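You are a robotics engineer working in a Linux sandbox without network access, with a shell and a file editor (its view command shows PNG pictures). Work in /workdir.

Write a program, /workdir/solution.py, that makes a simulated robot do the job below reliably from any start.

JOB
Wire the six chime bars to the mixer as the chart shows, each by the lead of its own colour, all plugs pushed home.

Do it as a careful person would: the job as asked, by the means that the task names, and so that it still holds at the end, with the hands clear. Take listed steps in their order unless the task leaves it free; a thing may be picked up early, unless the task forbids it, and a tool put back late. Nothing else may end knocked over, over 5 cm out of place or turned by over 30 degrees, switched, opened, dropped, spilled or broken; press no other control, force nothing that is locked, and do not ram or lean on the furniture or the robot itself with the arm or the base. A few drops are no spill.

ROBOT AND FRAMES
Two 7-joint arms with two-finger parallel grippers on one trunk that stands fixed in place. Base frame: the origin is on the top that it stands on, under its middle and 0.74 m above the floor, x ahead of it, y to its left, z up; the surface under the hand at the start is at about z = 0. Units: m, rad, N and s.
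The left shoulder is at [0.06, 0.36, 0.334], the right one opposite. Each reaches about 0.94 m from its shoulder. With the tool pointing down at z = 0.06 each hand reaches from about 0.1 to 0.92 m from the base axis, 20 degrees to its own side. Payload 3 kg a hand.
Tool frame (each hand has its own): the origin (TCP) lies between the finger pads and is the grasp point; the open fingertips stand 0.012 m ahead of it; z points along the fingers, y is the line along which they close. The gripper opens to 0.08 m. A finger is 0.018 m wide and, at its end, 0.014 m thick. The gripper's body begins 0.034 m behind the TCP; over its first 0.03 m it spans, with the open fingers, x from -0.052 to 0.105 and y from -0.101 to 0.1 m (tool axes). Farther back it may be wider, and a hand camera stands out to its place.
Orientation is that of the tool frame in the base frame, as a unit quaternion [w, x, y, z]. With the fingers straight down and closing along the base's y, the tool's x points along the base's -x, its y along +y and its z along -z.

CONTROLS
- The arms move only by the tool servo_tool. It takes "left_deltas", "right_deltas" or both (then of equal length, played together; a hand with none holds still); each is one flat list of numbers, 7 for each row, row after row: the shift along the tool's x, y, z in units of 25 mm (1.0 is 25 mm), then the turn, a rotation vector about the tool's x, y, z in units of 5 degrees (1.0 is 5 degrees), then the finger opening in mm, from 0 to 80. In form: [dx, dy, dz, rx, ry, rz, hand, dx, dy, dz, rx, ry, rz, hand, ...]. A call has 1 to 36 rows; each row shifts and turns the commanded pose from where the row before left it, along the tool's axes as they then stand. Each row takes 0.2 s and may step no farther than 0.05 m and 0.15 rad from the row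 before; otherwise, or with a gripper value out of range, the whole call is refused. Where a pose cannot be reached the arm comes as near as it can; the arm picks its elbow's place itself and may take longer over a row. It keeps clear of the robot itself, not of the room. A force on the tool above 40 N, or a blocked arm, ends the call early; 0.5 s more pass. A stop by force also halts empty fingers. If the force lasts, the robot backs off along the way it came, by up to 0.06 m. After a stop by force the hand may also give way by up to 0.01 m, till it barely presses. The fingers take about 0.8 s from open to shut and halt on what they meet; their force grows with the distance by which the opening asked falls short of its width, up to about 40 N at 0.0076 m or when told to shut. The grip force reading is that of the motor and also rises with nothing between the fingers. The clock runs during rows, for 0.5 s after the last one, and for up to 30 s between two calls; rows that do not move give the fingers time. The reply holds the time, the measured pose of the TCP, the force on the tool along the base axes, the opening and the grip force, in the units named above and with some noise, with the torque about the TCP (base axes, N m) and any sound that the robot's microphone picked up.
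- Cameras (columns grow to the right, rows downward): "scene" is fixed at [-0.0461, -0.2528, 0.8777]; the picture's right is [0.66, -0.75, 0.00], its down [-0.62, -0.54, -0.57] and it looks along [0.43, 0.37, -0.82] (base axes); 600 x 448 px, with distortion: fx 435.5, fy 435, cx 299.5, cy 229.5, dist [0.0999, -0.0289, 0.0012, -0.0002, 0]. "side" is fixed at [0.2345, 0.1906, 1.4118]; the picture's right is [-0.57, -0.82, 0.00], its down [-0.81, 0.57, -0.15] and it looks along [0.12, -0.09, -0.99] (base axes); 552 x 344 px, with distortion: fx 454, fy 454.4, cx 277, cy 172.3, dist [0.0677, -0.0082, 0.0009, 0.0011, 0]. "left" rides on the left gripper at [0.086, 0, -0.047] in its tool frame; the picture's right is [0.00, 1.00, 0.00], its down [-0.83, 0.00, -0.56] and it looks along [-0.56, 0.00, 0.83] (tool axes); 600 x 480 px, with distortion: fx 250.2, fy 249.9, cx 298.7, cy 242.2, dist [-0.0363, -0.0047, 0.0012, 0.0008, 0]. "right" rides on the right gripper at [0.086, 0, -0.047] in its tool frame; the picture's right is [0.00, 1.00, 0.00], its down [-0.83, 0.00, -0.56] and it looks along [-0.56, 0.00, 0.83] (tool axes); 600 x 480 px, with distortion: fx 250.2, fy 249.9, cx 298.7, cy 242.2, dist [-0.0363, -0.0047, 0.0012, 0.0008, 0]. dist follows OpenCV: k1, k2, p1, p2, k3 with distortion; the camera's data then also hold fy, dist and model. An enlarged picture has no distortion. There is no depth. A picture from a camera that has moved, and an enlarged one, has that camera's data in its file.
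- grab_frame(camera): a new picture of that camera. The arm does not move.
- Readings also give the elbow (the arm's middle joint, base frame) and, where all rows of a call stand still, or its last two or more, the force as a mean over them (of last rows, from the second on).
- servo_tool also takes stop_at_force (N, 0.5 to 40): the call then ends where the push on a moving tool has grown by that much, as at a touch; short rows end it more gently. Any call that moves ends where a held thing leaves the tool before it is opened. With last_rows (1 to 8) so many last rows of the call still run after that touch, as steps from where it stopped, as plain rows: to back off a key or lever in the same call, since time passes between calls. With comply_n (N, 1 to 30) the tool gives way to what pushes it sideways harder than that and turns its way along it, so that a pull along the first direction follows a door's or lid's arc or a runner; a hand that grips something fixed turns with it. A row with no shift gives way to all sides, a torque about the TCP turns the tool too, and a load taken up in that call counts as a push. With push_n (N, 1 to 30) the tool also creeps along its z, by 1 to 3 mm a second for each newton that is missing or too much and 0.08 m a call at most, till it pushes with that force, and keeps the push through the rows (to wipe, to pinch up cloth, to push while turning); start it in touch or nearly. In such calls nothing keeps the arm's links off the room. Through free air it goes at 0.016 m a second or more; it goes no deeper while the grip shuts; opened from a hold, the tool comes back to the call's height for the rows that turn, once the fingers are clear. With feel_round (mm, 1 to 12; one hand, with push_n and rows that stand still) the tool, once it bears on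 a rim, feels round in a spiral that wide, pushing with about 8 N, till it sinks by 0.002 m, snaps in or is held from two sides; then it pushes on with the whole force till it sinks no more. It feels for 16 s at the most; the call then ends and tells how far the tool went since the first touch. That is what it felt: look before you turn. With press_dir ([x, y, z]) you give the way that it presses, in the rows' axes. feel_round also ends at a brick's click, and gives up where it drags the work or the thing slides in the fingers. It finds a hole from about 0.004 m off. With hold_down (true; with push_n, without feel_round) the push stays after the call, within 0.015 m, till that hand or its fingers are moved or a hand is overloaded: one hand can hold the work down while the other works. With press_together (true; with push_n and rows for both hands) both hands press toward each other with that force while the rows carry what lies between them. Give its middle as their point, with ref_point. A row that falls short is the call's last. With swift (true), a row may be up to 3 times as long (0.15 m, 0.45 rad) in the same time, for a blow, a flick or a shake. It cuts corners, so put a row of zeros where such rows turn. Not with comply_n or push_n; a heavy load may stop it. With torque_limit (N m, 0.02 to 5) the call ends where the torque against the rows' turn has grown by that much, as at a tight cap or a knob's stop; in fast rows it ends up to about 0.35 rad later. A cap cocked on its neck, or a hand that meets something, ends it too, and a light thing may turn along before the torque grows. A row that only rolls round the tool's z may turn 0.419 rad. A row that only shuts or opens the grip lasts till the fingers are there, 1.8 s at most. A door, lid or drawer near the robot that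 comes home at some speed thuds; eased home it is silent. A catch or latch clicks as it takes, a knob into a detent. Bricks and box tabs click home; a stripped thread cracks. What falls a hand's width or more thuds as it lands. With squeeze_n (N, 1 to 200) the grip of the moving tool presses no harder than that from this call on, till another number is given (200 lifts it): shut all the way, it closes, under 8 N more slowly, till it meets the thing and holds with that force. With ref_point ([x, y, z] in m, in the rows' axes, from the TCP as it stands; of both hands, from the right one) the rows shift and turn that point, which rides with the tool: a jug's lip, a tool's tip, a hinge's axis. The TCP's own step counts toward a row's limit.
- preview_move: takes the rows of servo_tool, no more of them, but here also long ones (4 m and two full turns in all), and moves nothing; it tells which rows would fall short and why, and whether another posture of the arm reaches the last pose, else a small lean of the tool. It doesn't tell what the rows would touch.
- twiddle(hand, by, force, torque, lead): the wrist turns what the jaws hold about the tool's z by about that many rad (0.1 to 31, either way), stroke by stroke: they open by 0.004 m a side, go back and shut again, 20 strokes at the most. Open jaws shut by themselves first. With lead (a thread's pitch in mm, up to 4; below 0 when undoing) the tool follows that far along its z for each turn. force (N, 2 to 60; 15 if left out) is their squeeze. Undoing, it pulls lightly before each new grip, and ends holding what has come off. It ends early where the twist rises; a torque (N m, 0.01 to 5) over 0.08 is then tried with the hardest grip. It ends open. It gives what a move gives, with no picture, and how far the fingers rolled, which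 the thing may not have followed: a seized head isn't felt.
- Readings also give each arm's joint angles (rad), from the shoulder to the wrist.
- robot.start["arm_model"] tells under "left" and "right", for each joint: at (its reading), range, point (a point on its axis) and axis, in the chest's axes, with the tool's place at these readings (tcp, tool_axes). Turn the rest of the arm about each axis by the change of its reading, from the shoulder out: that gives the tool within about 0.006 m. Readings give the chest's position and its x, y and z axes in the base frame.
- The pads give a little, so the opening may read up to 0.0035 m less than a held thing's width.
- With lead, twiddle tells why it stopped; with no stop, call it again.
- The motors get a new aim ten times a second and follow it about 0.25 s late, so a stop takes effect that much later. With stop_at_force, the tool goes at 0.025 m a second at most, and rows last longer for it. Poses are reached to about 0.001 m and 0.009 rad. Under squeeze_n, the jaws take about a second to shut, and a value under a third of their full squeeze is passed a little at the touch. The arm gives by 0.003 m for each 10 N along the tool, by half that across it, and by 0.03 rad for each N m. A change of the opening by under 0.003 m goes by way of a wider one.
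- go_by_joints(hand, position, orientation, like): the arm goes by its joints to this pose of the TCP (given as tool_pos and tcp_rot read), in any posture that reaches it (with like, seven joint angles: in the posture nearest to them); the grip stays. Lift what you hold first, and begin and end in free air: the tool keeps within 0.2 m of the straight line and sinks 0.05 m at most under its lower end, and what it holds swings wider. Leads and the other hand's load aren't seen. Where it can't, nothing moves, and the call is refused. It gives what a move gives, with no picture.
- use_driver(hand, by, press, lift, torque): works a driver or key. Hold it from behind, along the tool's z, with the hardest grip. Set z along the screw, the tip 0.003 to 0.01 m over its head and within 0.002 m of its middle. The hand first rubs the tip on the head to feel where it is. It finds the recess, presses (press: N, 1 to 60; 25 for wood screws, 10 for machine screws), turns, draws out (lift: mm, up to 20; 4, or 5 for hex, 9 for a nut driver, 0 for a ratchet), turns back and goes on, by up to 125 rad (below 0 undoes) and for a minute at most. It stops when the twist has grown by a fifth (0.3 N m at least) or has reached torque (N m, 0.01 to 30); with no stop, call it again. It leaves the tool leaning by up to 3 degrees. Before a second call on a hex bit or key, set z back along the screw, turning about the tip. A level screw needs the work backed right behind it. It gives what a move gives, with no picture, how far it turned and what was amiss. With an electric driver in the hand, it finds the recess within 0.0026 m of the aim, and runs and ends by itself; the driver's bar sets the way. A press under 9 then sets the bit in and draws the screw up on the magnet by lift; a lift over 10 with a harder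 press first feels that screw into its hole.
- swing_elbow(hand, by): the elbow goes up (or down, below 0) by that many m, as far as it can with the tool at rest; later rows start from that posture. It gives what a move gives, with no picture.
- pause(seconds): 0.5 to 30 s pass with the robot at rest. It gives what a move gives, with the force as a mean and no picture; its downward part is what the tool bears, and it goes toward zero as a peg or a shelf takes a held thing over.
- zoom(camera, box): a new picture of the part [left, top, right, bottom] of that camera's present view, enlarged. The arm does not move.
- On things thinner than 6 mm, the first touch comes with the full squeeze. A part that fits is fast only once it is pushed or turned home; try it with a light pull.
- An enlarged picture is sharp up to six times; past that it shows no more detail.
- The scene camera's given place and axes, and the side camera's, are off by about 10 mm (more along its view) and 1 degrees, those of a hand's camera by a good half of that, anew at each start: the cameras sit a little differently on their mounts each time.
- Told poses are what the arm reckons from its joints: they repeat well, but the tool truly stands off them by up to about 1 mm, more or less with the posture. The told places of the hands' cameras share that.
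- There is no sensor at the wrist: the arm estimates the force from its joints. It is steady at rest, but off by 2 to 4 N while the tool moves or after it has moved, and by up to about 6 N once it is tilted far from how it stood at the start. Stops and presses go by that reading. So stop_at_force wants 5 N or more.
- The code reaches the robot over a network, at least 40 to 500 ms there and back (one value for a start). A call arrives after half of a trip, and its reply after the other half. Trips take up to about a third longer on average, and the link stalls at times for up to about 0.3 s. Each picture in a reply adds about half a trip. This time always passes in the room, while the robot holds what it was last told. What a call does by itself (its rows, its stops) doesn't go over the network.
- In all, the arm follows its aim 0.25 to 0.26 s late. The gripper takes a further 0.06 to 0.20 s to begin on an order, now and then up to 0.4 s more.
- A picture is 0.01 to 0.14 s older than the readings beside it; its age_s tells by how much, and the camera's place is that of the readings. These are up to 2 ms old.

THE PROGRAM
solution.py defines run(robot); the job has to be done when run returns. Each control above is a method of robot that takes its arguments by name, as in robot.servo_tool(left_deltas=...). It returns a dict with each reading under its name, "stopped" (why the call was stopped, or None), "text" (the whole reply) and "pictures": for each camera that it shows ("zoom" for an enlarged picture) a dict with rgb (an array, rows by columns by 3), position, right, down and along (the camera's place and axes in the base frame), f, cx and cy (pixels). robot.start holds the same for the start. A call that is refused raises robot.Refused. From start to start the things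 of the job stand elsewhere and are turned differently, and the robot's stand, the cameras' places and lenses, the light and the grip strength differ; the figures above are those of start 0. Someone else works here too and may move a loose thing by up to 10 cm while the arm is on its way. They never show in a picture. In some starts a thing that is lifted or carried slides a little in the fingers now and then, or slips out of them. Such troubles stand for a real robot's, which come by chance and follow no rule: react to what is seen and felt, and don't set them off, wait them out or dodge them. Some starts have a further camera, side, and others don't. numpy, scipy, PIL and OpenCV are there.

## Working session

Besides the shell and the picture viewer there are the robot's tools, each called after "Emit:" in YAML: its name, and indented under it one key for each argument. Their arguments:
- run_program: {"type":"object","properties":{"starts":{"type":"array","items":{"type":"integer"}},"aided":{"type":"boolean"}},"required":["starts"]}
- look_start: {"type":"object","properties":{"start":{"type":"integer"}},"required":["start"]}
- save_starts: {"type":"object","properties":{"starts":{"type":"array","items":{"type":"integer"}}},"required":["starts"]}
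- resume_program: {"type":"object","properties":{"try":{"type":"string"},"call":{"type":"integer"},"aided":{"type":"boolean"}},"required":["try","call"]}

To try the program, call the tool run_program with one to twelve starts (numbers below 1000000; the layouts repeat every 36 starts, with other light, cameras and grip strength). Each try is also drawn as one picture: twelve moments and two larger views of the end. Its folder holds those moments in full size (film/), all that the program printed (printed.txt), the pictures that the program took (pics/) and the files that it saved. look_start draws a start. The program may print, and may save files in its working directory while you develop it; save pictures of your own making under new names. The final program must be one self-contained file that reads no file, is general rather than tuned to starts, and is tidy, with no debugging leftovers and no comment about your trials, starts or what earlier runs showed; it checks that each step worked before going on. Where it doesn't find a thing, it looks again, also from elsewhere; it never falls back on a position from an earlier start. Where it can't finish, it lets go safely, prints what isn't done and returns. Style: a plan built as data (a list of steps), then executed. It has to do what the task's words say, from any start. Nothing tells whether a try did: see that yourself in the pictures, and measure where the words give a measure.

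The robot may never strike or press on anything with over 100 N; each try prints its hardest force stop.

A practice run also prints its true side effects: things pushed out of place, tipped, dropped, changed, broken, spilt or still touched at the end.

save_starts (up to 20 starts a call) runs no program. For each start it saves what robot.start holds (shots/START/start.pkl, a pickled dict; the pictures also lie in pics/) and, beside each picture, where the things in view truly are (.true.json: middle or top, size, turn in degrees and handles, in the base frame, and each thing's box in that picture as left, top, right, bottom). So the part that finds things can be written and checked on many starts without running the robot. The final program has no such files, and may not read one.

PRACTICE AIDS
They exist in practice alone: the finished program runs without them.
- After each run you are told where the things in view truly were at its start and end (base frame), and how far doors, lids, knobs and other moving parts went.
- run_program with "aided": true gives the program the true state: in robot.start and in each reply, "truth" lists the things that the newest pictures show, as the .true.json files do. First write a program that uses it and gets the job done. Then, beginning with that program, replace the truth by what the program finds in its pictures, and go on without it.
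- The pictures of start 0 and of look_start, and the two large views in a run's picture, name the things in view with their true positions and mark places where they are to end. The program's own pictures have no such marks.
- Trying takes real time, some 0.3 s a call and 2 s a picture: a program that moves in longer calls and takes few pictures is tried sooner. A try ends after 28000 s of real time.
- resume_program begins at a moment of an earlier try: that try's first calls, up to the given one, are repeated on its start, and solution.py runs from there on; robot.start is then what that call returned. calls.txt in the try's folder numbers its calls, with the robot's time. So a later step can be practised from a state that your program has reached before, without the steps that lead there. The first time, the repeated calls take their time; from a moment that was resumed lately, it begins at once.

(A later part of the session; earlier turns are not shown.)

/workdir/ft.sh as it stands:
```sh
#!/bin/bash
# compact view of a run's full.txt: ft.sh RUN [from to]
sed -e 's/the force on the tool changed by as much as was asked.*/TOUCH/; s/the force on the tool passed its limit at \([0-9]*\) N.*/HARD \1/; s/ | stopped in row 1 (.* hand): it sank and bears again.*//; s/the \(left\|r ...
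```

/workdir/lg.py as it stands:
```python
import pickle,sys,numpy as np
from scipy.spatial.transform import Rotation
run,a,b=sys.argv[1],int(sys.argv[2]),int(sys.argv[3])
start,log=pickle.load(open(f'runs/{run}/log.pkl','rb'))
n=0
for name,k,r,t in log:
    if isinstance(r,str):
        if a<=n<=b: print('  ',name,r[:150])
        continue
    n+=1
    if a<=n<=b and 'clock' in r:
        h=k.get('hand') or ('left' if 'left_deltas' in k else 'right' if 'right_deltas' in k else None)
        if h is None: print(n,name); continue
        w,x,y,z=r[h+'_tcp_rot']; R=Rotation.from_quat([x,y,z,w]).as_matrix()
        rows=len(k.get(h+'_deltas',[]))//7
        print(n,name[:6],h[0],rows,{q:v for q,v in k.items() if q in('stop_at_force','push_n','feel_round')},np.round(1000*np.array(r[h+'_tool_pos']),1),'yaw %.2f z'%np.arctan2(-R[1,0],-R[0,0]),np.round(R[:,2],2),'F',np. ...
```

```bash
cd /workdir; cat src/i_plug.py
```

```text
# ---------------------------------------------------------------- plugging in

@dataclass(frozen=True)
class Socket:
    """A socket in the front of the row, and the colour of the lead that belongs in it."""
    colour: int
    v: float
    name: str

    @property
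    def on_mixer(self):
        return abs(self.v) < MIXER_HALF

    def plug(self, row, gap=0.0):
        """Its plug, with the barrel that far from the front."""
        return Plug(self.colour, row.to_base(-gap - BARREL_LENGTH / 2, self.v, SOCKET_Z), heading(row.yaw))

    def stations(self, row):
        """Its plug at both ends of the way in."""
        return [self.plug(row, gap) for gap in (0.0, STAND_OFF)]

    def gripped(self):
        """Its plug in the tool frame, with the usual grip."""
        return Plug(self.colour, np.array([-0.005, 0, 0.006]), np.array([-1.0, 0, 0]))

    def waiting_plug(self, row):
        """Its plug, held up where nothing of its own colour lies behind it."""
        across = self.v if self.on_mixer else self.v - 0.07 * np.sign(self.v)
        return Plug(self.colour, row.to_base(-STAND_OFF - BARREL_LENGTH / 2, across, 0.064), heading(row.yaw))


def holding_pose(held, goal):
    """The tool pose that brings a held plug to where goal lies."""
    level = attitude(goal.yaw)
    pin = level @ held.axis
    axes = turn(np.cross(pin, goal.axis) / np.sinc(np.arccos(min(1.0, pin @ goal.axis)) / np.pi)) @ level
    return goal.centre - axes @ held.centre, axes


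class Plugger(Sorter):
    """Takes plugs and pushes them into sockets."""

    def __init__(self, robot):
        super().__init__(robot)
        self.home_gaps, self.stuck = {}, set()

    def serves(self, grip, plug, goals):
        """Whether the hand that takes a plug with that grip gets it to the goals, without winding its cable up."""
        chain = self.rig.chain[grip.hand]
        poses = [holding_pose(plug.into(grip.pose), goal) for goal in goals]
        return all(within_reach(self.rig, grip.hand, pose)
                   and abs(sum(chain.bearing(pose)[1:]) - sum(chain.bearing(grip.pose)[1:])) < MOST_WINDING for pose in poses)

    def hands_for(self, socket):
        """The hands that reach a socket, the one at work first."""
        poses = [holding_pose(socket.gripped(), goal) for goal in socket.stations(self.row)]
        hands = [hand for hand in (self.hand, OTHER[self.hand]) if all(within_reach(self.rig, hand, pose) for pose in poses)]
        return hands or [max(HANDS, key=lambda hand: reach_margin(self.rig, hand, poses[0]))]

    def choose_grip(self, plug, others, goals, hand=None):
        grips = [replace(grip, hand=hand) for grip in find_grips(self.table, plug, others)]
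        return self.choose("grip", grips, lambda grip: self.serves(grip, plug, goals))

    def carry(self, hand, *way):
        """Moves a held plug, and stops where its lead is held back."""
        if not self.rig.move(hand, *way, stride=0.02, swing=0.1, stop_at_force=12):
            self.check_hold(hand)
            raise Setback("the plug was held back on its way")

    def look_closely(self, hand, plug):
        """Looks at a plug from two heights; gives the plug and a map of what else lies round it."""
        rig, gain, spread = self.rig, self.rig.gain[hand], [0.004, 0.003, 0.004, 0.1, 0.1]
        self.go(hand, (plug.point(-0.005) + 0.16 * UP, attitude(plug.yaw)))
        rig.settle()
        high = rig.zoom(hand, plug.corners(-0.07, 0.07, 0.05))
        u, v, z = self.row.to_row(plug.centre)
        table = Table(self.row, [high], gain, self.seated.values(), (u - 0.1, u + 0.1), (v - 0.1, v + 0.1), z - 0.001)
        same = [p for p in table.plugs if p.colour == plug.colour and np.linalg.norm(p.centre - plug.centre) < 0.025]
        if not same or same[0].axis @ plug.axis < 0.8:
            raise Setback(f"the {COLOURS[plug.colour]} plug isn't where it was seen")
        table.plugs.remove(same[0])
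        plug = fit_plug(same[0], [high], gain, spread)
        if not rig.move(hand, (plug.point(-0.005) + 0.07 * UP, attitude(plug.yaw)), opening=24, rest=2):
            raise Setback(f"the {hand} hand didn't get over the {COLOURS[plug.colour]} plug")
        low = rig.zoom(hand, plug.corners(-0.035, 0.03, 0.015))
        plug = fit_plug(plug, [high, low], gain, spread)
        DBG('close', plug, [high, low])
        if plug.score < 0.4:
            raise Setback(f"the {COLOURS[plug.colour]} plug can't be made out")
        return replace(plug, centre=np.r_[plug.centre[:2], max(plug.centre[2], BARREL_RADIUS)]), table

    def pick(self, hand, plug, goals):
        """Takes a plug up from where it lies; gives its place in the tool frame."""
        rig = self.rig
        plug, table = self.look_closely(hand, plug)
        grips = [grip for grip in find_grips(table, plug, table.others(plug)) if self.serves(replace(grip, hand=hand), plug, goals)]
        if not grips:
            raise Setback(f"no room for the fingers at the {COLOURS[plug.colour]} plug")
        rig.opening[hand] = 1000 * grips[0].opening
        self.set_down(hand, grips[0].pose)
        print('  grip', np.round(grips[0].pose[0], 4), grips[0].opening, round(grips[0].cost, 2), 'short %.4f' % (rig.pose(hand)[0][2] - grips[0].pose[0][2]))
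        held = plug.into(rig.pose(hand))
        if held.centre[2] > FINGERTIP - 0.001:
            raise Setback(f"the fingers didn't get down beside the {COLOURS[plug.colour]} plug")
        rig.move(hand, opening=0, rest=4)
        self.check_hold(hand)
        rig.move(hand, shifted(rig.aim[hand], 0.003 * UP))
        backed = shifted(rig.aim[hand], -0.04 * heading(plug.yaw))
        if table.loops(plug, (0.012, 0.06)) and within_reach(rig, hand, backed) and clear_of_row(self.row, backed, 0.014):
            print('  backing out')
            self.carry(hand, backed)
        self.carry(hand, raised(rig.aim[hand], max(CARRY_HEIGHT, plug.centre[2] + 0.035)))
        return replace(held, centre=held.centre * [1, 0, 1], axis=unit(held.axis * [1, 0, 1]))

    def check_hold(self, hand):
        if not 0.0105 < self.rig.width(hand) < 0.015:
            raise Setback(f"the fingers hold no plug: they are {1000 * self.rig.width(hand):.1f} mm apart")

    def measure_held(self, hand, held):
        """Where the plug now sits in the fingers."""
        self.check_hold(hand)
        pose, gain = self.rig.pose(hand), self.rig.gain[hand]
        plug = held.out_of(pose)
        views = [self.rig.zoom(hand, plug.corners(-0.035, 0.03, 0.01))]
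        stayed = fit_plug(plug, views, gain, [0.0008, 0.0006, 0.0008, 0.02, 0.02], held=True)
        slid = fit_plug(plug, views, gain, [0.005, 0.0006, 0.003, 0.02, 0.15], (0, -0.007, 0.007), held=True)
        best = slid if slid.score > stayed.score + 0.12 else stayed
        DBG('held', best, views, pose)
        print('   was', np.round(1000 * held.centre, 1), 'scores %.2f %.2f' % (stayed.score, slid.score), 'width', self.rig.width(hand))
        if best.score < 0.45:
            raise Setback(f"the {COLOURS[held.colour]} plug can't be made out in the fingers")
        return best.into(pose)

    def feel_in(self, hand, held, spiral):
        """Pushes the held plug into the hole that it stands at; tells whether it was heard to snap home."""
        self.rig.play(hand, [[0] * 7], push_n=28, feel_round=spiral, press_dir=held.axis.tolist())
        self.rig.aim[hand] = self.rig.pose(hand)
        return "snap" in str(self.rig.reading.get("heard"))

    def insert(self, hand, held, socket, wipe=False):
        """Carries a held plug to its socket and pushes it in; tells whether it snapped home.

        On later tries its pin first wipes down the front, for a cable that hangs there."""
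        rig, row = self.rig, self.row
        waiting = holding_pose(held, socket.waiting_plug(row))
        self.carry(hand, *rig.arc(hand, raised(waiting, CARRY_HEIGHT)))
        for spiral in (4, 6, 8):
            self.carry(hand, holding_pose(held, socket.waiting_plug(row)))
            held = self.measure_held(hand, held)
            ready = holding_pose(held, socket.plug(row, STAND_OFF))
            self.carry(hand, shifted(ready, 0.028 * UP), ready)
            mouth = row.to_base(0.0, socket.v, SOCKET_Z)
            view = rig.zoom(hand, socket.plug(row).corners(0.017, 0.018, 0.014))
            seen = find_mark(view, mouth, row.axes[:, 1], UP, "ring" if socket.on_mixer else "hole", 0.005)
            off = np.zeros(3) if seen is None else seen - mouth
            self.check_hold(hand)
            touching = shifted(holding_pose(held, socket.plug(row, PIN_LENGTH + 0.002)), off)
            if wipe or spiral > 4:
                rig.move(hand, shifted(ready, 0.025 * UP), shifted(touching, 0.025 * UP), shifted(touching, -0.02 * UP),
                         stride=0.005, stop_at_force=10)
            if not rig.move(hand, touching, stride=0.005, stop_at_force=10) and np.linalg.norm(rig.pose(hand)[0] - touching[0]) > 0.012:
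                raise Setback(f"the way to {socket.name} is blocked")
            snapped = self.feel_in(hand, held, spiral)
            gap = -row.to_row(held.out_of(rig.pose(hand)).point(BARREL_LENGTH / 2))[0]
            print('  mouth', None if seen is None else np.round(1000 * off @ row.axes, 1), 'gap %.4f' % gap, np.round(1000 * (rig.pose(hand)[0] - touching[0]) @ row.axes, 1), 'snap' in rig.reading['text'])
            if gap < 0.016:
                return snapped
            rig.move(hand, shifted(rig.aim[hand], (gap - STAND_OFF) * row.axes[:, 0]), shifted(ready, 0.028 * UP), stride=0.01)
        raise Setback(f"the {COLOURS[held.colour]} plug didn't go into {socket.name}")

    def let_go(self, hand):
        self.rig.move(hand, opening=21, rest=2)
        self.rig.move(hand, raised(self.rig.aim[hand], max(0.11, self.rig.aim[hand][0][2])), stride=0.015, rest=2)

    def gap_at(self, hand, socket):
        """How far its plug stands out of a socket, as the hand's camera sees it; None where no plug is seen in it."""
        rig, plug = self.rig, socket.plug(self.row)
        for shift in (0.0, 0.035, -0.02):
            if shift:
                rig.move(hand, shifted(rig.aim[hand], shift * UP + 0.6 * abs(shift) * plug.axis), rest=2)
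            views = [rig.zoom(hand, plug.corners(-0.06, 0.02, 0.012))]
            found = fit_plug(plug, views, rig.gain[hand], [0.02, 0.0007, 0.0004, 0.015, 0.012], (0, -0.007, -0.014, -0.021))
            DBG('seated', found, views)
            print('  seated', np.round(1000 * (found.centre - plug.centre) @ self.row.axes, 1))
            if found.score > 0.3:
                return float((plug.centre - found.centre) @ plug.axis)
        return None

    def take_seated(self, hand, socket, gap):
        """From over a socket, grips the plug that stands out of it by gap."""
        pose = holding_pose(socket.gripped(), socket.plug(self.row, gap + 0.0015))
        self.rig.move(hand, raised(pose, 0.08), opening=21)
        self.set_down(hand, pose)
        self.rig.move(hand, opening=0, rest=4)
        self.check_hold(hand)

    @contextmanager
    def drawn_out(self, hand, socket):
        """Draws the gripped plug out of a socket; if what is then done with it fails, it is laid down before the socket."""
        ready = holding_pose(socket.gripped(), socket.plug(self.row, STAND_OFF))
        self.seated.pop(socket, None)
        self.rig.move(hand, ready, stride=0.005)
        with self.holding(hand, raised(ready, 0.014)):
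            self.carry(hand, raised(ready, CARRY_HEIGHT))
            yield socket.gripped()

    def take_up_slack(self, hand, held, socket):
        """Carries a held plug far out from the row, so that its cable comes to lie out there and not along the front."""
        tail = socket.plug(self.row).tail
        for gap, aside in product(np.arange(0.3, 0.09, -0.04), (0, -0.08, 0.08, -0.16, 0.16)):
            goal = replace(socket, v=socket.v + aside).plug(self.row, gap)
            pose = raised(holding_pose(held, goal), CARRY_HEIGHT)
            if reach_margin(self.rig, hand, pose) > 0.01 and not self.overstretch(socket.colour, tail, 0.35, goal.tail - tail):
                self.rig.move(hand, *self.rig.arc(hand, pose), stride=0.02, stop_at_force=8)
                return

    def push_again(self, hand, socket, gap, afresh):
        """Pushes a plug on in its socket, or draws it out and puts it in afresh; tells whether it snapped home."""
        self.take_seated(hand, socket, gap)
        if afresh:
            with self.drawn_out(hand, socket) as held:
                self.take_up_slack(hand, held, socket)
                return self.insert(hand, held, socket, wipe=True)
        snapped = self.feel_in(hand, socket.gripped(), 1)
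        self.let_go(hand)
        return snapped

    def seat(self, hand, socket, snapped=False):
        """With the hand over a socket, sees to it that a plug in it is home; tells whether there is one in it.

        Home is where the plug is seen right after it has snapped in."""
        for count in range(4):
            gap = self.gap_at(hand, socket)
            self.stuck.discard(socket)
            if gap is None:
                self.seated.pop(socket, None)
                return False
            self.seated[socket] = socket.plug(self.row)
            if snapped:
                self.home_gaps[socket] = min(gap, 0.0015)
            if gap < self.home_gaps.get(socket, -0.005) + (0.002 if count else 0.001):
                return True
            self.stuck.add(socket)
            if count < 3:
                snapped = self.push_again(hand, socket, gap, afresh=count > 0)
        raise Setback(f"the {COLOURS[socket.colour]} plug won't go home in {socket.name}")

    def go_over(self, socket):
        """Brings a hand over a socket; gives that hand."""
        hand, pose = self.hands_for(socket)[0], holding_pose(socket.gripped(), socket.plug(self.row))
        if hand != self.hand or np.linalg.norm(self.rig.aim[hand][0] - raised(pose, 0.11)[0]) > 0.15:
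            self.go(hand, raised(pose, 0.14))
        self.rig.move(hand, *self.rig.arc(hand, raised(pose, 0.11)), opening=21, rest=2)
        return hand

    def check(self, socket):
        """Goes over a socket and seats the plug in it; tells whether there is one."""
        return self.seat(self.go_over(socket), socket)

    def replug(self, socket):
        hand = self.go_over(socket)
        self.seat(hand, socket, self.push_again(hand, socket, 0.0, afresh=True))

    def put_back(self, hand, pose):
        """Lays a held plug down where it was taken."""
        rig = self.rig
        if rig.width(hand) > 0.005 and rig.opening[hand] == 0 and rig.aim[hand][0][2] > pose[0][2] + 0.01:
            if row_distance(self.row, [rig.aim[hand][0]]) < STAND_OFF and rig.aim[hand][0][2] < ROW_TOP:
                rig.move(hand, shifted(rig.aim[hand], -0.035 * self.row.axes[:, 0]), stride=0.01)
            self.rise(hand, CARRY_HEIGHT)
            rig.move(hand, *rig.arc(hand, raised(pose, CARRY_HEIGHT)), stride=0.025, swing=0.1)
            rig.move(hand, shifted(pose, 0.006 * UP), stride=0.005, stop_at_force=8)

    @contextmanager
    def holding(self, hand, pose):
        """Lets go of a plug once something has been done with it; if that fails, the plug is first laid down at pose."""
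        try:
            yield
        except Setback:
            self.put_back(hand, pose)
            raise
        finally:
            self.let_go(hand)

    @contextmanager
    def picked_up(self, grip, plug, goals):
        """Takes a plug from the table; a grip that leads to nothing counts as tried twice."""
        self.tried["grip"] += [grip, grip]
        with self.holding(grip.hand, grip.pose):
            yield self.pick(grip.hand, plug, goals)
        self.tried["grip"].pop()

    def lay_down(self, hand, held, goal):
        pose = holding_pose(held, goal)
        self.carry(hand, *self.rig.arc(hand, raised(pose, CARRY_HEIGHT)))
        self.rig.move(hand, shifted(pose, 0.003 * UP), stride=0.005, stop_at_force=8)

    def plug_in(self, grip, plug, socket):
        LOG('plug ' + socket.name, grip, self)
        with self.picked_up(grip, plug, socket.stations(self.row)) as held:
            snapped = self.insert(grip.hand, held, socket)
        if not self.seat(grip.hand, socket, snapped):
            raise Setback(f"the {COLOURS[socket.colour]} plug didn't stay in {socket.name}")

    def move_plug(self, grip, plug, goal):
        LOG('move ' + COLOURS[plug.colour], grip, self, goal)
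        with self.picked_up(grip, plug, [goal]) as held:
            self.lay_down(grip.hand, held, goal)

    def unplug(self, socket, goal):
        hand = self.go_over(socket)
        LOG('unplug ' + socket.name, Option(self.rig.aim[hand], 0, 0, hand), self, goal)
        self.take_seated(hand, socket, 0.0)
        with self.drawn_out(hand, socket) as held:
            self.lay_down(hand, held, goal)
```

```bash
cd /workdir; cat src/j_plan.py; cat src/dev.py
```

```text
# ---------------------------------------------------------------- the plan

@dataclass
class Step:
    """Something to do. Its action may give further steps, which come next."""
    name: str
    action: object
    args: tuple = ()
    tries: int = 1
    vital: bool = False


class Chooser(Plugger):
    """Weighs the moves that may bring a lead nearer to being wired. Each comes as its cost and its step."""

    def sockets(self, colour):
        number = self.inputs[COLOURS[colour]]
        return [Socket(colour, float(BAR_V[colour]), f"the {COLOURS[colour]} bar"),
                Socket(colour, float(INPUT_V[number]), f"input {number + 1}")]

    def open_sockets(self, colours=range(6)):
        return [socket for colour in colours for socket in self.sockets(colour) if socket not in self.seated]

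    def loose_ends(self, colour):
        """Each loose plug of a lead with the socket that it is for, so that the lead doesn't cross itself."""
        sockets = self.open_sockets([colour])
        plugs = [plug for plug in self.table.plugs if plug.colour == colour][:len(sockets)]
        if not plugs:
            return []
        leftward = np.sign(sockets[0].v - sockets[-1].v)
        if len(plugs) == 2:
            return list(zip(sorted(plugs, key=lambda plug: -leftward * self.row.to_row(plug.centre)[1]), sockets))
        return [(plugs[0], sockets[int(leftward * (plugs[0].axis @ self.row.axes[:, 1]) < 0)])]

    def far_hardship(self, prospect, plug, waypoints):
        """The hardship at a lead's other loose plug, once the tail of this one has gone through waypoints."""
        return sum(prospect.hardship(*trailing(far, np.r_[self.table.trace(far), [plug.tail]], waypoints), self.hands_for(socket))
                   for far, socket in self.loose_ends(plug.colour) if far is not plug)

    def best_place(self, prospect, hand, plug, socket, least=0.0):
        """Where a hand had best lay a plug, at least that far off, for it and the lead's other plug to be taken; and the cost."""
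        shifts, turns = 1.5 * SHIFTS, np.linspace(-1.5, 1.5, 7)[:, None, None]
        lengths, slack = np.linalg.norm(shifts, axis=-1), 0.08 * plug.axis + shifts
        yaws = plug.yaw + turns + 0 * lengths
        centres = (plug.tail + shifts + 0.027 * heading(yaws)) * [1, 1, 0] + BARREL_RADIUS * UP
        poses = centres + 0.007 * UP - 0.005 * heading(yaws), attitude(yaws)
        bearing = sum(self.rig.chain[hand].bearing((plug.centre, attitude(plug.yaw)))[1:])
        costs = (prospect.hardship(centres, yaws, self.hands_for(socket)) + self.far_hardship(prospect, plug, [plug.tail + shifts])
                 + 4 * lengths + 8 * np.maximum(0, -shifts @ plug.axis)
                 + 0.5 * np.abs(wrap(yaws - np.arctan2(slack[..., 1], slack[..., 0])))
                 + 99 * ((arm_margin(self.rig, hand, poses, bearing + turns) < 0.2) | (row_margin(self.row, poses) < 0.005))
                 + 99 * (lengths + 0.04 * np.abs(turns) < max(least, 0.04)))
        if socket not in self.seated:
            costs += 99 * self.overstretch(plug.colour, plug.tail, CABLE_LENGTH - 0.02, shifts)
        best = np.unravel_index(costs.argmin(), costs.shape)
        return Plug(plug.colour, centres[best], heading(yaws[best])), costs[best]

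    def pluggings(self, prospect, colour):
        for plug, socket in self.loose_ends(colour):
            grip = self.choose_grip(plug, self.table.others(plug), socket.stations(self.row))
            if grip:
                way = [goal.tail for goal in (socket.waiting_plug(self.row), *socket.stations(self.row)[::-1])]
                yield (grip.cost + 0.5 * socket.on_mixer + self.far_hardship(prospect, plug, way),
                       Step(f"plug into {socket.name}", self.plug_in, (grip, plug, socket)))

    def shiftings(self, prospect, colour):
        """The ways to move a loose plug of a lead: by its barrel, by its cable, or by raking."""
        name = COLOURS[colour]
        for plug, socket in self.loose_ends(colour):
            for grip in filter(None, (self.choose_grip(plug, self.table.others(plug), [], hand) for hand in HANDS)):
                goal, cost = self.best_place(prospect, grip.hand, plug, socket)
                yield 1.4 + grip.cost + cost, Step(f"move a plug of the {name} lead", self.move_plug, (grip, plug, goal))
            staying = self.far_hardship(prospect, plug, [])
            pull = self.choose_pull(prospect, plug, self.hands_for(socket))
            if pull:
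                yield 1.8 + pull.cost + staying, Step(f"drag the {name} cable", self.drag, (pull, colour))
            depth = strip_depth(self.row, plug) if plug.centre[2] < ROW_TOP else 0
            stroke = self.choose_stroke(plug, depth + 0.01) if depth > 0.001 else None
            if stroke:
                cost = prospect.hardship(plug.centre + stroke.shift, plug.yaw, self.hands_for(socket))
                yield 0.5 + stroke.cost + cost + staying, Step(f"rake the {name} lead", self.rake, (stroke,))

    def unpluggings(self, prospect, colour):
        """The way to draw a lead out by the end that is already plugged in."""
        for socket in self.sockets(colour):
            if socket in self.seated:
                goal, cost = self.best_place(prospect, self.hands_for(socket)[0], socket.plug(self.row, STAND_OFF), socket,
                                             least=0.1 if self.loose_ends(colour) else 0.25)
                yield cost, Step(f"draw the plug out of {socket.name}", self.unplug, (socket, goal))

    def blockers(self, colour):
        """The colours of the plugs that alone keep the fingers from a plug of this lead."""
        return {other.colour for plug, socket in self.loose_ends(colour)
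                if not find_grips(self.table, plug, self.table.others(plug))
                for other in self.table.plugs if other.colour != colour and np.linalg.norm(other.centre - plug.centre) < 0.09
                and find_grips(self.table, plug, [rest for rest in self.table.others(plug) if rest is not other])}

    def best_move(self, colour, count):
        """The step to take next for a lead; the more it has had, the less is put off by shifting it about."""
        prospect = Prospect(self.rig, self.table, colour)
        moves = list(self.pluggings(prospect, colour))
        if all(cost > 2 for cost, _ in moves):
            shiftings = list(self.shiftings(prospect, colour))
            for other in self.blockers(colour):
                shiftings += self.shiftings(Prospect(self.rig, self.table, other), other)
            moves += [(cost + 0.5 * count, step) for cost, step in shiftings]
            moves += [(cost + 5, step) for cost, step in self.unpluggings(prospect, colour)]
        print('  moves', ['%s %.1f' % (step.name, cost) for cost, step in moves])
        cost, step = min(moves, key=lambda move: move[0], default=(99, None))
        if cost >= 99:
            raise Setback(f"there is no way to get at the {COLOURS[colour]} lead")
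        return step


class Wiring(Chooser):
    """The job."""

    def __init__(self, robot):
        super().__init__(robot)
        self.turns = []

    def wiring_steps(self):
        """Wiring all that is open, then a check of every socket."""
        sockets = sorted((socket for colour in range(6) for socket in self.sockets(colour)), key=lambda socket: socket.v)
        steps = self.lead_steps() + [Step("look at the plugs that won't go home", self.clearing_steps)]
        steps += [Step(f"check {socket.name}", self.inspect, (socket,)) for socket in sockets]
        return steps if self.open_sockets() or self.stuck else []

    def lead_steps(self):
        return [Step("rake the leads clear of the row", self.clear_strip, tries=2 if self.seated else 6),
                Step("choose a lead", self.choose_lead, tries=3)] if self.open_sockets() and len(self.turns) < 16 else []

    def choose_lead(self):
        """A lead that was begun goes first, except right after a failed turn; then the one nearest to the row."""
        colours = {socket.colour for socket in self.open_sockets()}
        failed = bool(colours.intersection(self.turns[-1:]))

        def rank(colour):
            places = [self.row.to_row(plug.centre)[0] for plug, _ in self.loose_ends(colour)]
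            return self.turns.count(colour) if failed else colour not in self.turns, -np.mean(places or [-1])

        self.turns.append(min(colours, key=rank))
        return [self.wiring_step(self.turns[-1], 0), Step("go on to the next lead", self.lead_steps)]

    def clearing_steps(self):
        """Where a plug won't go home, the wired leads that hang before its socket are laid afresh from their nearer ends."""
        steps = []
        for socket, wired in product(self.stuck, self.survey().wired() if self.stuck else ()):
            if np.sum(np.linalg.norm(self.table.painted(wired) - self.row.to_base(-0.005, socket.v, 0), axis=1) < 0.028) > 40:
                nearer = min((end for end in self.sockets(wired) if end != socket), key=lambda end: abs(end.v - socket.v))
                steps.append(Step(f"draw the {COLOURS[wired]} cable away from {socket.name}", self.replug, (nearer,)))
        return steps

    def wiring_step(self, colour, count):
        return Step(f"wire the {COLOURS[colour]} lead", self.wire, (colour, count), tries=2)

    def wire(self, colour, count):
        """Looks at a lead; gives the next move for it, and another look."""
        if count < 10 and self.open_sockets([colour]):
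            self.look_for(colour)
            if self.open_sockets([colour]):
                return [self.best_move(colour, count), self.wiring_step(colour, count + 1)]
        return []

    def look_for(self, colour):
        """Maps the table till a loose plug of a lead is seen, and checks its sockets where they don't look as expected."""
        for across in (0.0, 0.25, -0.25):
            table = self.survey(across)
            doubtful = [socket for socket in self.sockets(colour) if abs(socket.v - across) < 0.4
                        and (socket in self.seated) != table.shows(socket.plug(self.row))]
            if any([(socket in self.seated) != self.check(socket) for socket in doubtful]):
                self.survey(across)
            if self.loose_ends(colour) or not self.open_sockets([colour]):
                return

    def inspect(self, socket):
        if socket in self.seated and not self.check(socket):
            print(f"The plug has come out of {socket.name}.")

    def recover(self):
        """Lets go of whatever is held, and lifts the hand clear."""
        if self.hand and self.rig.aim[self.hand][0][2] < 0.2:
            self.let_go(self.hand)

    def report(self):
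        if self.inputs is None:
            return "Nothing is wired."
        missing = self.stuck.union(self.open_sockets())
        return "No plug is home in: " + ", ".join(socket.name for socket in missing) + "." if missing else "All six leads are wired."


def execute(plan, recover):
    """Works through the steps; one that fails is tried again, as often as it allows."""
    while plan:
        step = plan.pop(0)
        try:
            plan[:0] = step.action(*step.args) or []
        except Exception as trouble:
            print(f"{step.name}: {trouble}")
            if not isinstance(trouble, Setback): print('  ' + traceback.format_exc())
            with suppress(Setback):
                recover()
            if step.tries > 1:
                plan.insert(0, replace(step, tries=step.tries - 1))
            elif step.vital:
                return


def run(robot):
    job = Wiring(robot)
    plan = [
        Step("raise the hands", job.raise_hands),
        Step("find the row", job.find_row, tries=3, vital=True),
        Step("calibrate the right camera", job.calibrate, ("right",), tries=3, vital=True),
        Step("calibrate the left camera", job.calibrate, ("left",), tries=3, vital=True),
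        Step("read the chart", job.read_chart, tries=3, vital=True),
        Step("wire the leads", job.wiring_steps),
        Step("wire what is left", job.wiring_steps),
        Step("wire what is still left", job.wiring_steps),
        Step("clear the left hand", job.park, ("left",), tries=3),
        Step("clear the right hand", job.park, ("right",), tries=3),
    ]
    execute(plan, job.recover)
    print(job.report())

# ---- development recorder
import pickle, time, traceback
VERBOSE = True
class Recorder:
    def __init__(s, robot):
        s._r = robot; s.start = robot.start; s.Refused = robot.Refused; s.log = []; s.n = 0
    def __getattr__(s, name):
        f = getattr(s._r, name)
        def call(**k):
            t = time.time()
            try:
                r = f(**k)
            except s._r.Refused as e:
                s.log.append((name, k, 'REFUSED ' + str(e), 0)); print('  # refused', name, e); raise
            s.n += 1
            slim = dict(r); slim['pictures'] = {c: {a: b for a, b in p.items() if a != 'rgb'} for c, p in r.get('pictures', {}).items()}
            s.log.append((name, k, slim, time.time() - t))
            if 'clock' in r:
                extra = [l for l in r['text'].split('\n') if not l.startswith(('clock', 'left_', 'right_', 'chest', 'head pan', 'left joints', 'right joints', 'stops so far'))]
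                if extra and VERBOSE: print('  #', s.n, r['clock'], name, ' | '.join(extra)[:400])
            return r
        return call
pal=np.array([[255,0,0],[255,128,0],[255,255,0],[0,200,0],[0,80,255],[190,0,255],[0,0,0]],np.uint8)
def dump_table(t,extra=(),tag=''):
    im=(np.clip(t.bright,0,1)*200).astype(np.uint8)[...,None].repeat(3,2); m=t.labels>=0; im[m]=pal[t.labels][m]
    im=np.ascontiguousarray(im)
    for p in t.plugs:
        j,i=t.cells(p.point(np.array([-0.0175,0.0475]))); cv2.arrowedLine(im,(int(i[0]),int(j[0])),(int(i[1]),int(j[1])),(255,255,255),1,tipLength=0.15)
    for a,b in extra:
        j,i=t.cells(np.array([a,b])); cv2.arrowedLine(im,(int(i[0]),int(j[0])),(int(i[1]),int(j[1])),(0,255,255),2,tipLength=0.1)
    cv2.imwrite('map%03d%s.png'%(REC.n,tag),im[::-1,::-1,::-1])
def DBG(tag,plug,views,pose=None):
    ims=[]
    for v in views:
        im=v.rgb.copy()
        for x,y in v.project(paint_edges(plug,v,pose is not None)[0]): cv2.circle(im,(int(round(x)),int(round(y))),2,(255,255,255),-1)
        x,y=v.project(plug.point(0.0475)); cv2.drawMarker(im,(int(round(x)),int(round(y))),(0,255,255),0,12,1)
        ims.append(cv2.resize(im,(500,400)))
    cv2.imwrite('dbg%03d_%s.jpg'%(REC.n,tag),np.hstack(ims)[...,::-1])
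    pickle.dump((plug.__dict__,[v.__dict__ for v in views],pose),open('dbg%03d_%s.pkl'%(REC.n,tag),'wb'))
    p=plug if pose is None else plug.into(pose)
    print('  %d %s %s'%(REC.n,tag,COLOURS[p.colour]),np.round(1000*p.centre,1),np.round(p.axis,3),'score %.2f'%p.score)
def LOG(kind,option,job,goal=None):
    tip=option.pose[0]+0.012*option.pose[1][:,2]; shift=np.zeros(3) if option.shift is None else option.shift
    if goal is not None: shift=goal.centre-tip
    print('%d t=%.0f %s %s'%(REC.n,job.rig.reading['clock'],kind,option.hand),'at',np.round(1000*job.row.to_row(tip)).astype(int),'pitch %.2f cost %.1f'%(np.arcsin(-option.pose[1][2,0]),option.cost),np.round(1000*shift@job.row.axes).astype(int)[:2])
    dump_table(job.table,[(tip,tip+shift+1e-3)]+([(goal.point(-0.0175),goal.point(0.0475))] if goal is not None else []))
    pickle.dump(dict({k:(v if k not in('row','plugs') else v.__dict__ if k=='row' else [p.__dict__ for p in v]) for k,v in job.table.__dict__.items() if k in('row','corner','labels','plugs')},seated=[(s.colour,s.on_mixer) for s in job.seated]),open('tab%03d.pkl'%REC.n,'wb'))
_print=print
def print(*a,**k):
    with open('full.txt','a') as f: _print(*a,**k,file=f)
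    t=' '.join(map(str,a))
    if not t.startswith(' ') and not t[:1].isdigit(): _print('%d'%REC.n,t[:150])
_run = run
def run(robot):
    global REC
    REC = rec = Recorder(robot); t = time.time()
    try:
        _run(rec)
    finally:
        start = dict(robot.start); start['pictures'] = {c: {a: b for a, b in p.items() if a != 'rgb'} for c, p in start['pictures'].items()}
        pickle.dump((start, rec.log), open('log.pkl', 'wb'))
        print('real time %.0f, in calls %.0f' % (time.time() - t, sum(l[3] for l in rec.log)))
```

```bash
cd /workdir; ls runs | tail -14; ./ft.sh 027_start147 | grep -v '^[0-9]* ' | cut -c1-150 | head -300
```

```text
025_start120
026_start120
027_start144
027_start145
027_start147
027_start151
027_start152
027_start156
027_start157
027_start160
027_start164
027_start170
027_start174
027_start177
plug into input 5: the plug was held back on its way
All six leads are wired.
real time 1438, in calls 1377
```

```bash
cd /workdir; ./ft.sh 027_start147 | grep -v '^  # ' | cut -c1-170 | grep -n -i 't=\|seated\|mouth' | grep -v 'score' | head -200
```

```text
1:38 t=50 rake left at [-157   95    6] pitch -0.00 cost 0.0 [-37   0]
2:48 t=66 rake right at [-144 -378    6] pitch -0.00 cost 1.4 [-48   0]
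3:60 t=91 rake left at [-124 -232    7] pitch 0.13 cost 1.9 [-44   0]
4:71 t=112 rake left at [-121  197    7] pitch 0.13 cost 0.1 [-48   0]
5:81 t=129 rake right at [ -85 -236    6] pitch -0.00 cost 0.4 [-47   0]
6:92 t=159 rake right at [-83 215   8] pitch 0.25 cost 0.2 [-51   0]
7:102 t=179 rake right at [-49 193   6] pitch -0.00 cost 0.0 [-47   0]
8:112 t=196 rake right at [ -29 -257    7] pitch 0.13 cost 0.1 [-67   0]
10:126 t=221 plug the yellow bar right at [-113  187    2] pitch -0.00 cost 0.8 [0 0]
15:  mouth [0.  0.4 0. ] gap -0.0007 [32.9 -0.3  0.6] True
17:  seated [ 1.7  0.1 -0. ]
19:151 t=268 plug input 1 right at [-123 -188    4] pitch -0.00 cost 2.3 [0 0]
24:  mouth [-0.   0.2 -0.1] gap -0.0025 [34.8  0.3 -0.3] True
26:  seated [1.2 0.  0.1]
28:181 t=328 move blue right at [-152  208    2] pitch -0.00 cost 0.0 [14 62]
32:200 t=364 move blue right at [-136  268    2] pitch -0.00 cost 0.0 [-116   58]
36:219 t=402 plug input 3 right at [-252  327    2] pitch -0.00 cost 0.0 [0 0]
41:  mouth [-0.   0.3 -0.2] gap -0.0014 [33.5 -0.1  0.2] True
43:  seated [1.2 0.2 0.1]
45:244 t=456 plug the blue bar right at [-143 -128    4] pitch -0.00 cost 1.9 [0 0]
50:  mouth [ 0.   0.4 -0.4] gap -0.0017 [33.9  0.  -0.1] True
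52:  seated [ 0.6  0.2 -0. ]
54:  seated [-7.8 -0.7 -0. ]
56:  seated [-4.4  0.1  0. ]
58:  seated [-4.5 -0.3  0. ]
60:281 t=520 plug the red bar right at [-191  192    4] pitch -0.00 cost 1.0 [0 0]
65:  mouth [-0.   0.5  0.3] gap -0.0021 [34.4  0.1 -0.5] True
67:  seated [ 2.2  0.1 -0. ]
69:307 t=566 plug input 2 right at [-178  -47    4] pitch -0.00 cost 1.3 [0 0]
74:  mouth [-0.   0.1 -0.2] gap -0.0012 [33.1  0.2 -0.6] True
76:  seated [-0.3  0.2 -0.2]
78:337 t=616 plug input 6 right at [-208   91    4] pitch -0.00 cost 1.0 [0 0]
83:  mouth [-0.   0.5  0.1] gap -0.0008 [33.2  0.   0.3] True
85:  seated [ 0.7  0.2 -0.1]
87:362 t=666 plug the green bar right at [-202 -417    2] pitch -0.00 cost 0.1 [0 0]
92:  mouth [-0.   0.3 -0.3] gap -0.0008 [33.  -0.   0.1] True
94:  seated [ 0.8  0.2 -0. ]
96:392 t=733 move purple right at [-197  296    2] pitch -0.00 cost 0.0 [ 44 164]
100:411 t=772 plug the purple bar right at [-213   13    2] pitch -0.00 cost 0.6 [0 0]
105:  mouth [-0.   0.4 -0.4] gap -0.0008 [32.9  0.1  1.2] True
107:  seated [0.5 0.  0. ]
109:437 t=836 plug input 5 right at [-206   26    2] pitch -0.00 cost 0.0 [0 0]
115:461 t=871 drag left at [-208  -18    1] pitch -0.00 cost 1.0 [ 15 -26]
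118:480 t=908 plug input 5 right at [-196   -2    2] pitch -0.00 cost 0.5 [0 0]
123:  mouth [-0.   0.4 -0.1] gap -0.0014 [33.5 -0.2  0.2] True
125:  seated [ 1.   0.3 -0. ]
127:511 t=964 plug the orange bar right at [-292  230    2] pitch -0.00 cost 0.0 [0 0]
132:  mouth [-0.   0.5 -0.1] gap 0.0060 [26.  -0.3  2.9] False
134:  seated [-5.9  0.1 -0.2]
136:  seated [ 2.   0.1 -0. ]
138:544 t=1049 plug input 4 left at [-256  -90    2] pitch -0.00 cost 0.4 [0 0]
143:  mouth [ 0.  -0.7 -0.1] gap -0.0026 [34.8  0.   0.1] True
145:  seated [ 1.7 -0.7  0.1]
147:  seated [ 0.6 -0.  -0.1]
149:  seated [ 0.8 -0.  -0. ]
151:  seated [ 0.9  0.  -0.1]
153:  seated [ 0.9 -0.  -0.2]
155:  seated [ 1.1  0.1 -0. ]
157:  seated [1.4 0.1 0. ]
159:  seated [ 1.  -0.1 -0. ]
161:  seated [-0.3  0.4 -0.1]
163:  seated [ 0.9 -0.   0.2]
165:  seated [ 1.6  0.2 -0.1]
167:  seated [ 2.   0.  -0.1]
169:  seated [ 2.   0.1 -0.1]
```

```bash
cd /workdir; ./ft.sh 027_start147 245 335; ls runs/027_start147 | head -100 | tr '\n' ' '
```

```text
  250 close blue [ 314.7 -281.7    5.6] [-0.585 -0.811  0.016] score 0.93
  grip [ 0.3176 -0.2777  0.0158] 0.024 1.0 short 0.0005
  258 held blue [-6.2 -0.5 10.5] [-0.998  0.002 -0.058] score 0.98
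   was [-4.8  0.   9.3] scores 0.84 0.98 width 0.0125
  # 262 496.8 went [0.0126, 0.0001, -0.0002] | heard: snap
  mouth [ 0.   0.4 -0.4] gap -0.0017 [33.9  0.  -0.1] True
  265 seated blue [ 443.4 -400.6   35. ] [ 1.    -0.     0.009] score 0.48
  seated [ 0.6  0.2 -0. ]
  277 seated red [433.6 168.5  35. ] [1. 0. 0.] score 0.08
  seated [-7.8 -0.7 -0. ]
  279 seated red [437.  169.2  35. ] [1.    0.003 0.   ] score 0.08
  seated [-4.4  0.1  0. ]
  281 seated red [436.9 168.9  35. ] [1.    0.002 0.   ] score 0.08
  seated [-4.5 -0.3  0. ]
  moves ['plug into the red bar 2.9', 'move a plug of the red lead 6.1', 'move a plug of the red lead 5.0', 'drag the red cable 9.7', 'drag the red cable 7.1']
281 t=520 plug the red bar right at [-191  192    4] pitch -0.00 cost 1.0 [0 0]
  287 close red [269.8  45.9   5.2] [-0.087  0.996  0.013] score 0.84
  grip [0.2702 0.0409 0.0158] 0.024 1.0 short 0.0006
  295 held red [-5.2 -0.6 10.7] [-1.     0.01  -0.002] score 0.80
   was [-4.9  0.   9.4] scores 0.80 0.80 width 0.0125
  # 299 558.0 went [0.0185, 0.0001, -0.0001] | heard: snap
  mouth [-0.   0.5  0.3] gap -0.0021 [34.4  0.1 -0.5] True
  302 seated red [443.6 169.3  35. ] [ 1.    -0.001  0.01 ] score 0.48
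  seated [ 2.2  0.1 -0. ]
  moves ['plug into input 2 1.8']
307 t=566 plug input 2 right at [-178  -47    4] pitch -0.00 cost 1.3 [0 0]
  313 close red [ 282.9 -202.4    5.4] [ 0.192 -0.981  0.001] score 0.87
  grip [ 0.2819 -0.1975  0.0158] 0.024 1.0 short 0.0007
  321 held red [ 6.6 -0.5 11.6] [-1.     0.002 -0.012] score 0.82
   was [-5.1 -0.   9.5] scores 0.13 0.82 width 0.0127
  # 325 603.0 went [0.0165, 0.0002, -0.0002] | heard: snap
  mouth [-0.   0.1 -0.2] gap -0.0012 [33.1  0.2 -0.6] True
  328 seated red [441.8 -98.1  34.8] [1.    0.    0.002] score 0.85
  seated [-0.3  0.2 -0.2]
  moves ['plug into input 6 2.7', 'drag the green cable 5.0', 'move a plug of the green lead 6.6', 'move a plug of the green lead 5.0', 'drag the green cable 5.1']
calls.txt dbg131_close.jpg dbg131_close.pkl dbg139_held.jpg dbg139_held.pkl dbg146_seated.jpg dbg146_seated.pkl dbg157_close.jpg dbg157_close.pkl dbg165_held.jpg dbg165_held.pkl dbg172_seated.jpg dbg172_seated.pkl dbg186_close.jpg dbg186_close.pkl dbg205_close.jpg dbg205_close.pkl dbg224_close.jpg dbg224_close.pkl dbg232_held.jpg dbg232_held.pkl dbg239_seated.jpg dbg239_seated.pkl dbg250_close.jpg dbg250_close.pkl dbg258_held.jpg dbg258_held.pkl dbg265_seated.jpg dbg265_seated.pkl dbg277_seated.jpg dbg277_seated.pkl dbg279_seated.jpg dbg279_seated.pkl dbg281_seated.jpg dbg281_seated.pkl dbg287_close.jpg dbg287_close.pkl dbg295_held.jpg dbg295_held.pkl dbg302_seated.jpg dbg302_seated.pkl dbg313_close.jpg dbg313_close.pkl dbg321_held.jpg dbg321_held.pkl dbg328_seated.jpg dbg328_seated.pkl dbg342_close.jpg dbg342_close.pkl dbg350_held.jpg dbg350_held.pkl dbg357_seated.jpg dbg357_seated.pkl dbg368_close.jpg dbg368_close.pkl dbg376_held.jpg dbg376_held.pkl dbg383_seated.jpg dbg383_seated.pkl dbg397_close.jpg dbg397_close.pkl dbg417_close.jpg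 dbg417_close.pkl dbg425_held.jpg dbg425_held.pkl dbg432_seated.jpg dbg432_seated.pkl dbg443_close.jpg dbg443_close.pkl dbg487_close.jpg dbg487_close.pkl dbg495_held.jpg dbg495_held.pkl dbg502_seated.jpg dbg502_seated.pkl dbg516_close.jpg dbg516_close.pkl dbg524_held.jpg dbg524_held.pkl dbg531_seated.jpg dbg531_seated.pkl dbg539_seated.jpg dbg539_seated.pkl dbg550_close.jpg dbg550_close.pkl dbg558_held.jpg dbg558_held.pkl dbg565_seated.jpg dbg565_seated.pkl dbg570_seated.jpg dbg570_seated.pkl dbg572_seated.jpg dbg572_seated.pkl dbg574_seated.jpg dbg574_seated.pkl dbg576_seated.jpg dbg576_seated.pkl dbg578_seated.jpg dbg578_seated.pkl dbg580_seated.jpg 
```

```bash
cd /workdir; cat dm.py | head -20; python3 dm.py 3 027_start147/dbg321_held.jpg 027_start147/dbg295_held.jpg 027_start147/dbg328_seated.jpg 027_start147/dbg357_seated.jpg 027_start147/dbg313_close.jpg; ./py lg.py 027_start147 313 328
```

```text
import sys,glob,cv2,numpy as np,os
files=[]
for a in sys.argv[2:]: files+=sorted(glob.glob('/workdir/runs/'+a))
cols=int(sys.argv[1]); ims=[]
for f in files:
    im=cv2.imread(f); w=1800//cols; im=cv2.resize(im,(w,int(im.shape[0]*w/im.shape[1])),interpolation=cv2.INTER_AREA)
    t=f.split('/runs/')[1].replace('_start','s'); cv2.putText(im,t,(4,16),0,0.5,(0,0,0),3); cv2.putText(im,t,(4,16),0,0.5,(255,255,255),1); ims.append(im)
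h=max(i.shape[0] for i in ims); ims=[np.pad(i,((0,h-i.shape[0]),(0,0),(0,0))) for i in ims]
while len(ims)%cols: ims.append(0*ims[0])
cv2.imwrite('/workdir/view/a.png',np.vstack([np.hstack(ims[i:i+cols]) for i in range(0,len(ims),cols)])); print(len(files))
5
314 servo_ r 3 {} [ 282.4 -197.7   40. ] yaw -1.38 z [-0. -0. -1.] F [-0. -1.  0.] T [0.2 0.1 0. ] w 0.0244 
315 servo_ r 8 {'stop_at_force': 8} [ 282.1 -197.4   16.5] yaw -1.38 z [ 0. -0. -1.] F [-1. -1.  2.] T [ 0.1 -0.2  0.2] w 0.0244 
316 servo_ r 4 {} [ 283.  -197.1   16.4] yaw -1.38 z [ 0. -0. -1.] F [ 3. -0.  4.] T [ 0.1 -0.   0.1] w 0.0127 
317 servo_ r 1 {} [ 281.5 -197.9   18.6] yaw -1.38 z [ 0. -0. -1.] F [ 0. -0. -1.] T [ 0. -0. -0.] w 0.0127 
318 servo_ r 4 {'stop_at_force': 12} [ 282.3 -197.9   91.6] yaw -1.38 z [ 0. -0. -1.] F [ 0. -0. -1.] T [ 0.1  0.1 -0.2] w 0.0127 
319 servo_ r 15 {'stop_at_force': 12} [382.1 -99.3  91.8] yaw 0.00 z [ 0.  0. -1.] F [-0.  0. -0.] T [-0.1  0.   0. ] w 0.0127 
320 servo_ r 1 {'stop_at_force': 12} [382.  -99.   73.7] yaw 0.00 z [ 0.  0. -1.] F [-0. -0.  0.] T [ 0. -0. -0.] w 0.0127 
322 servo_ r 3 {'stop_at_force': 12} [394.1 -98.1  46.3] yaw 0.00 z [-0.01 -0.   -1.  ] F [-1.  1.  0.] T [ 0.  -0.   0.1] w 0.0127 
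324 servo_ r 5 {'stop_at_force': 10} [417.  -97.8  45.8] yaw 0.00 z [-0.01 -0.   -1.  ] F [-1.  0. -0.] T [-0.1 -0.1  0.2] w 0.0127 
325 servo_ r 1 {'push_n': 28, 'feel_round': 4} [449.9 -97.6  45.7] yaw 0.00 z [-0.01  0.   -1.  ] F [-2.  1. -0.] T [ 0.  -0.4 -0.1] w 0.0127 stopped in row 1 (right hand): it sank a
326 servo_ r 2 {} [449.9 -97.7  45.7] yaw 0.00 z [-0.01  0.   -1.  ] F [-1.  0.  0.] T [ 0.1  0.  -0. ] w 0.0208 
327 servo_ r 7 {} [449.9 -97.3 110.3] yaw 0.00 z [-0.01  0.   -1.  ] F [-0. -1. -1.] T [ 0.1  0.  -0.1] w 0.0208 
```

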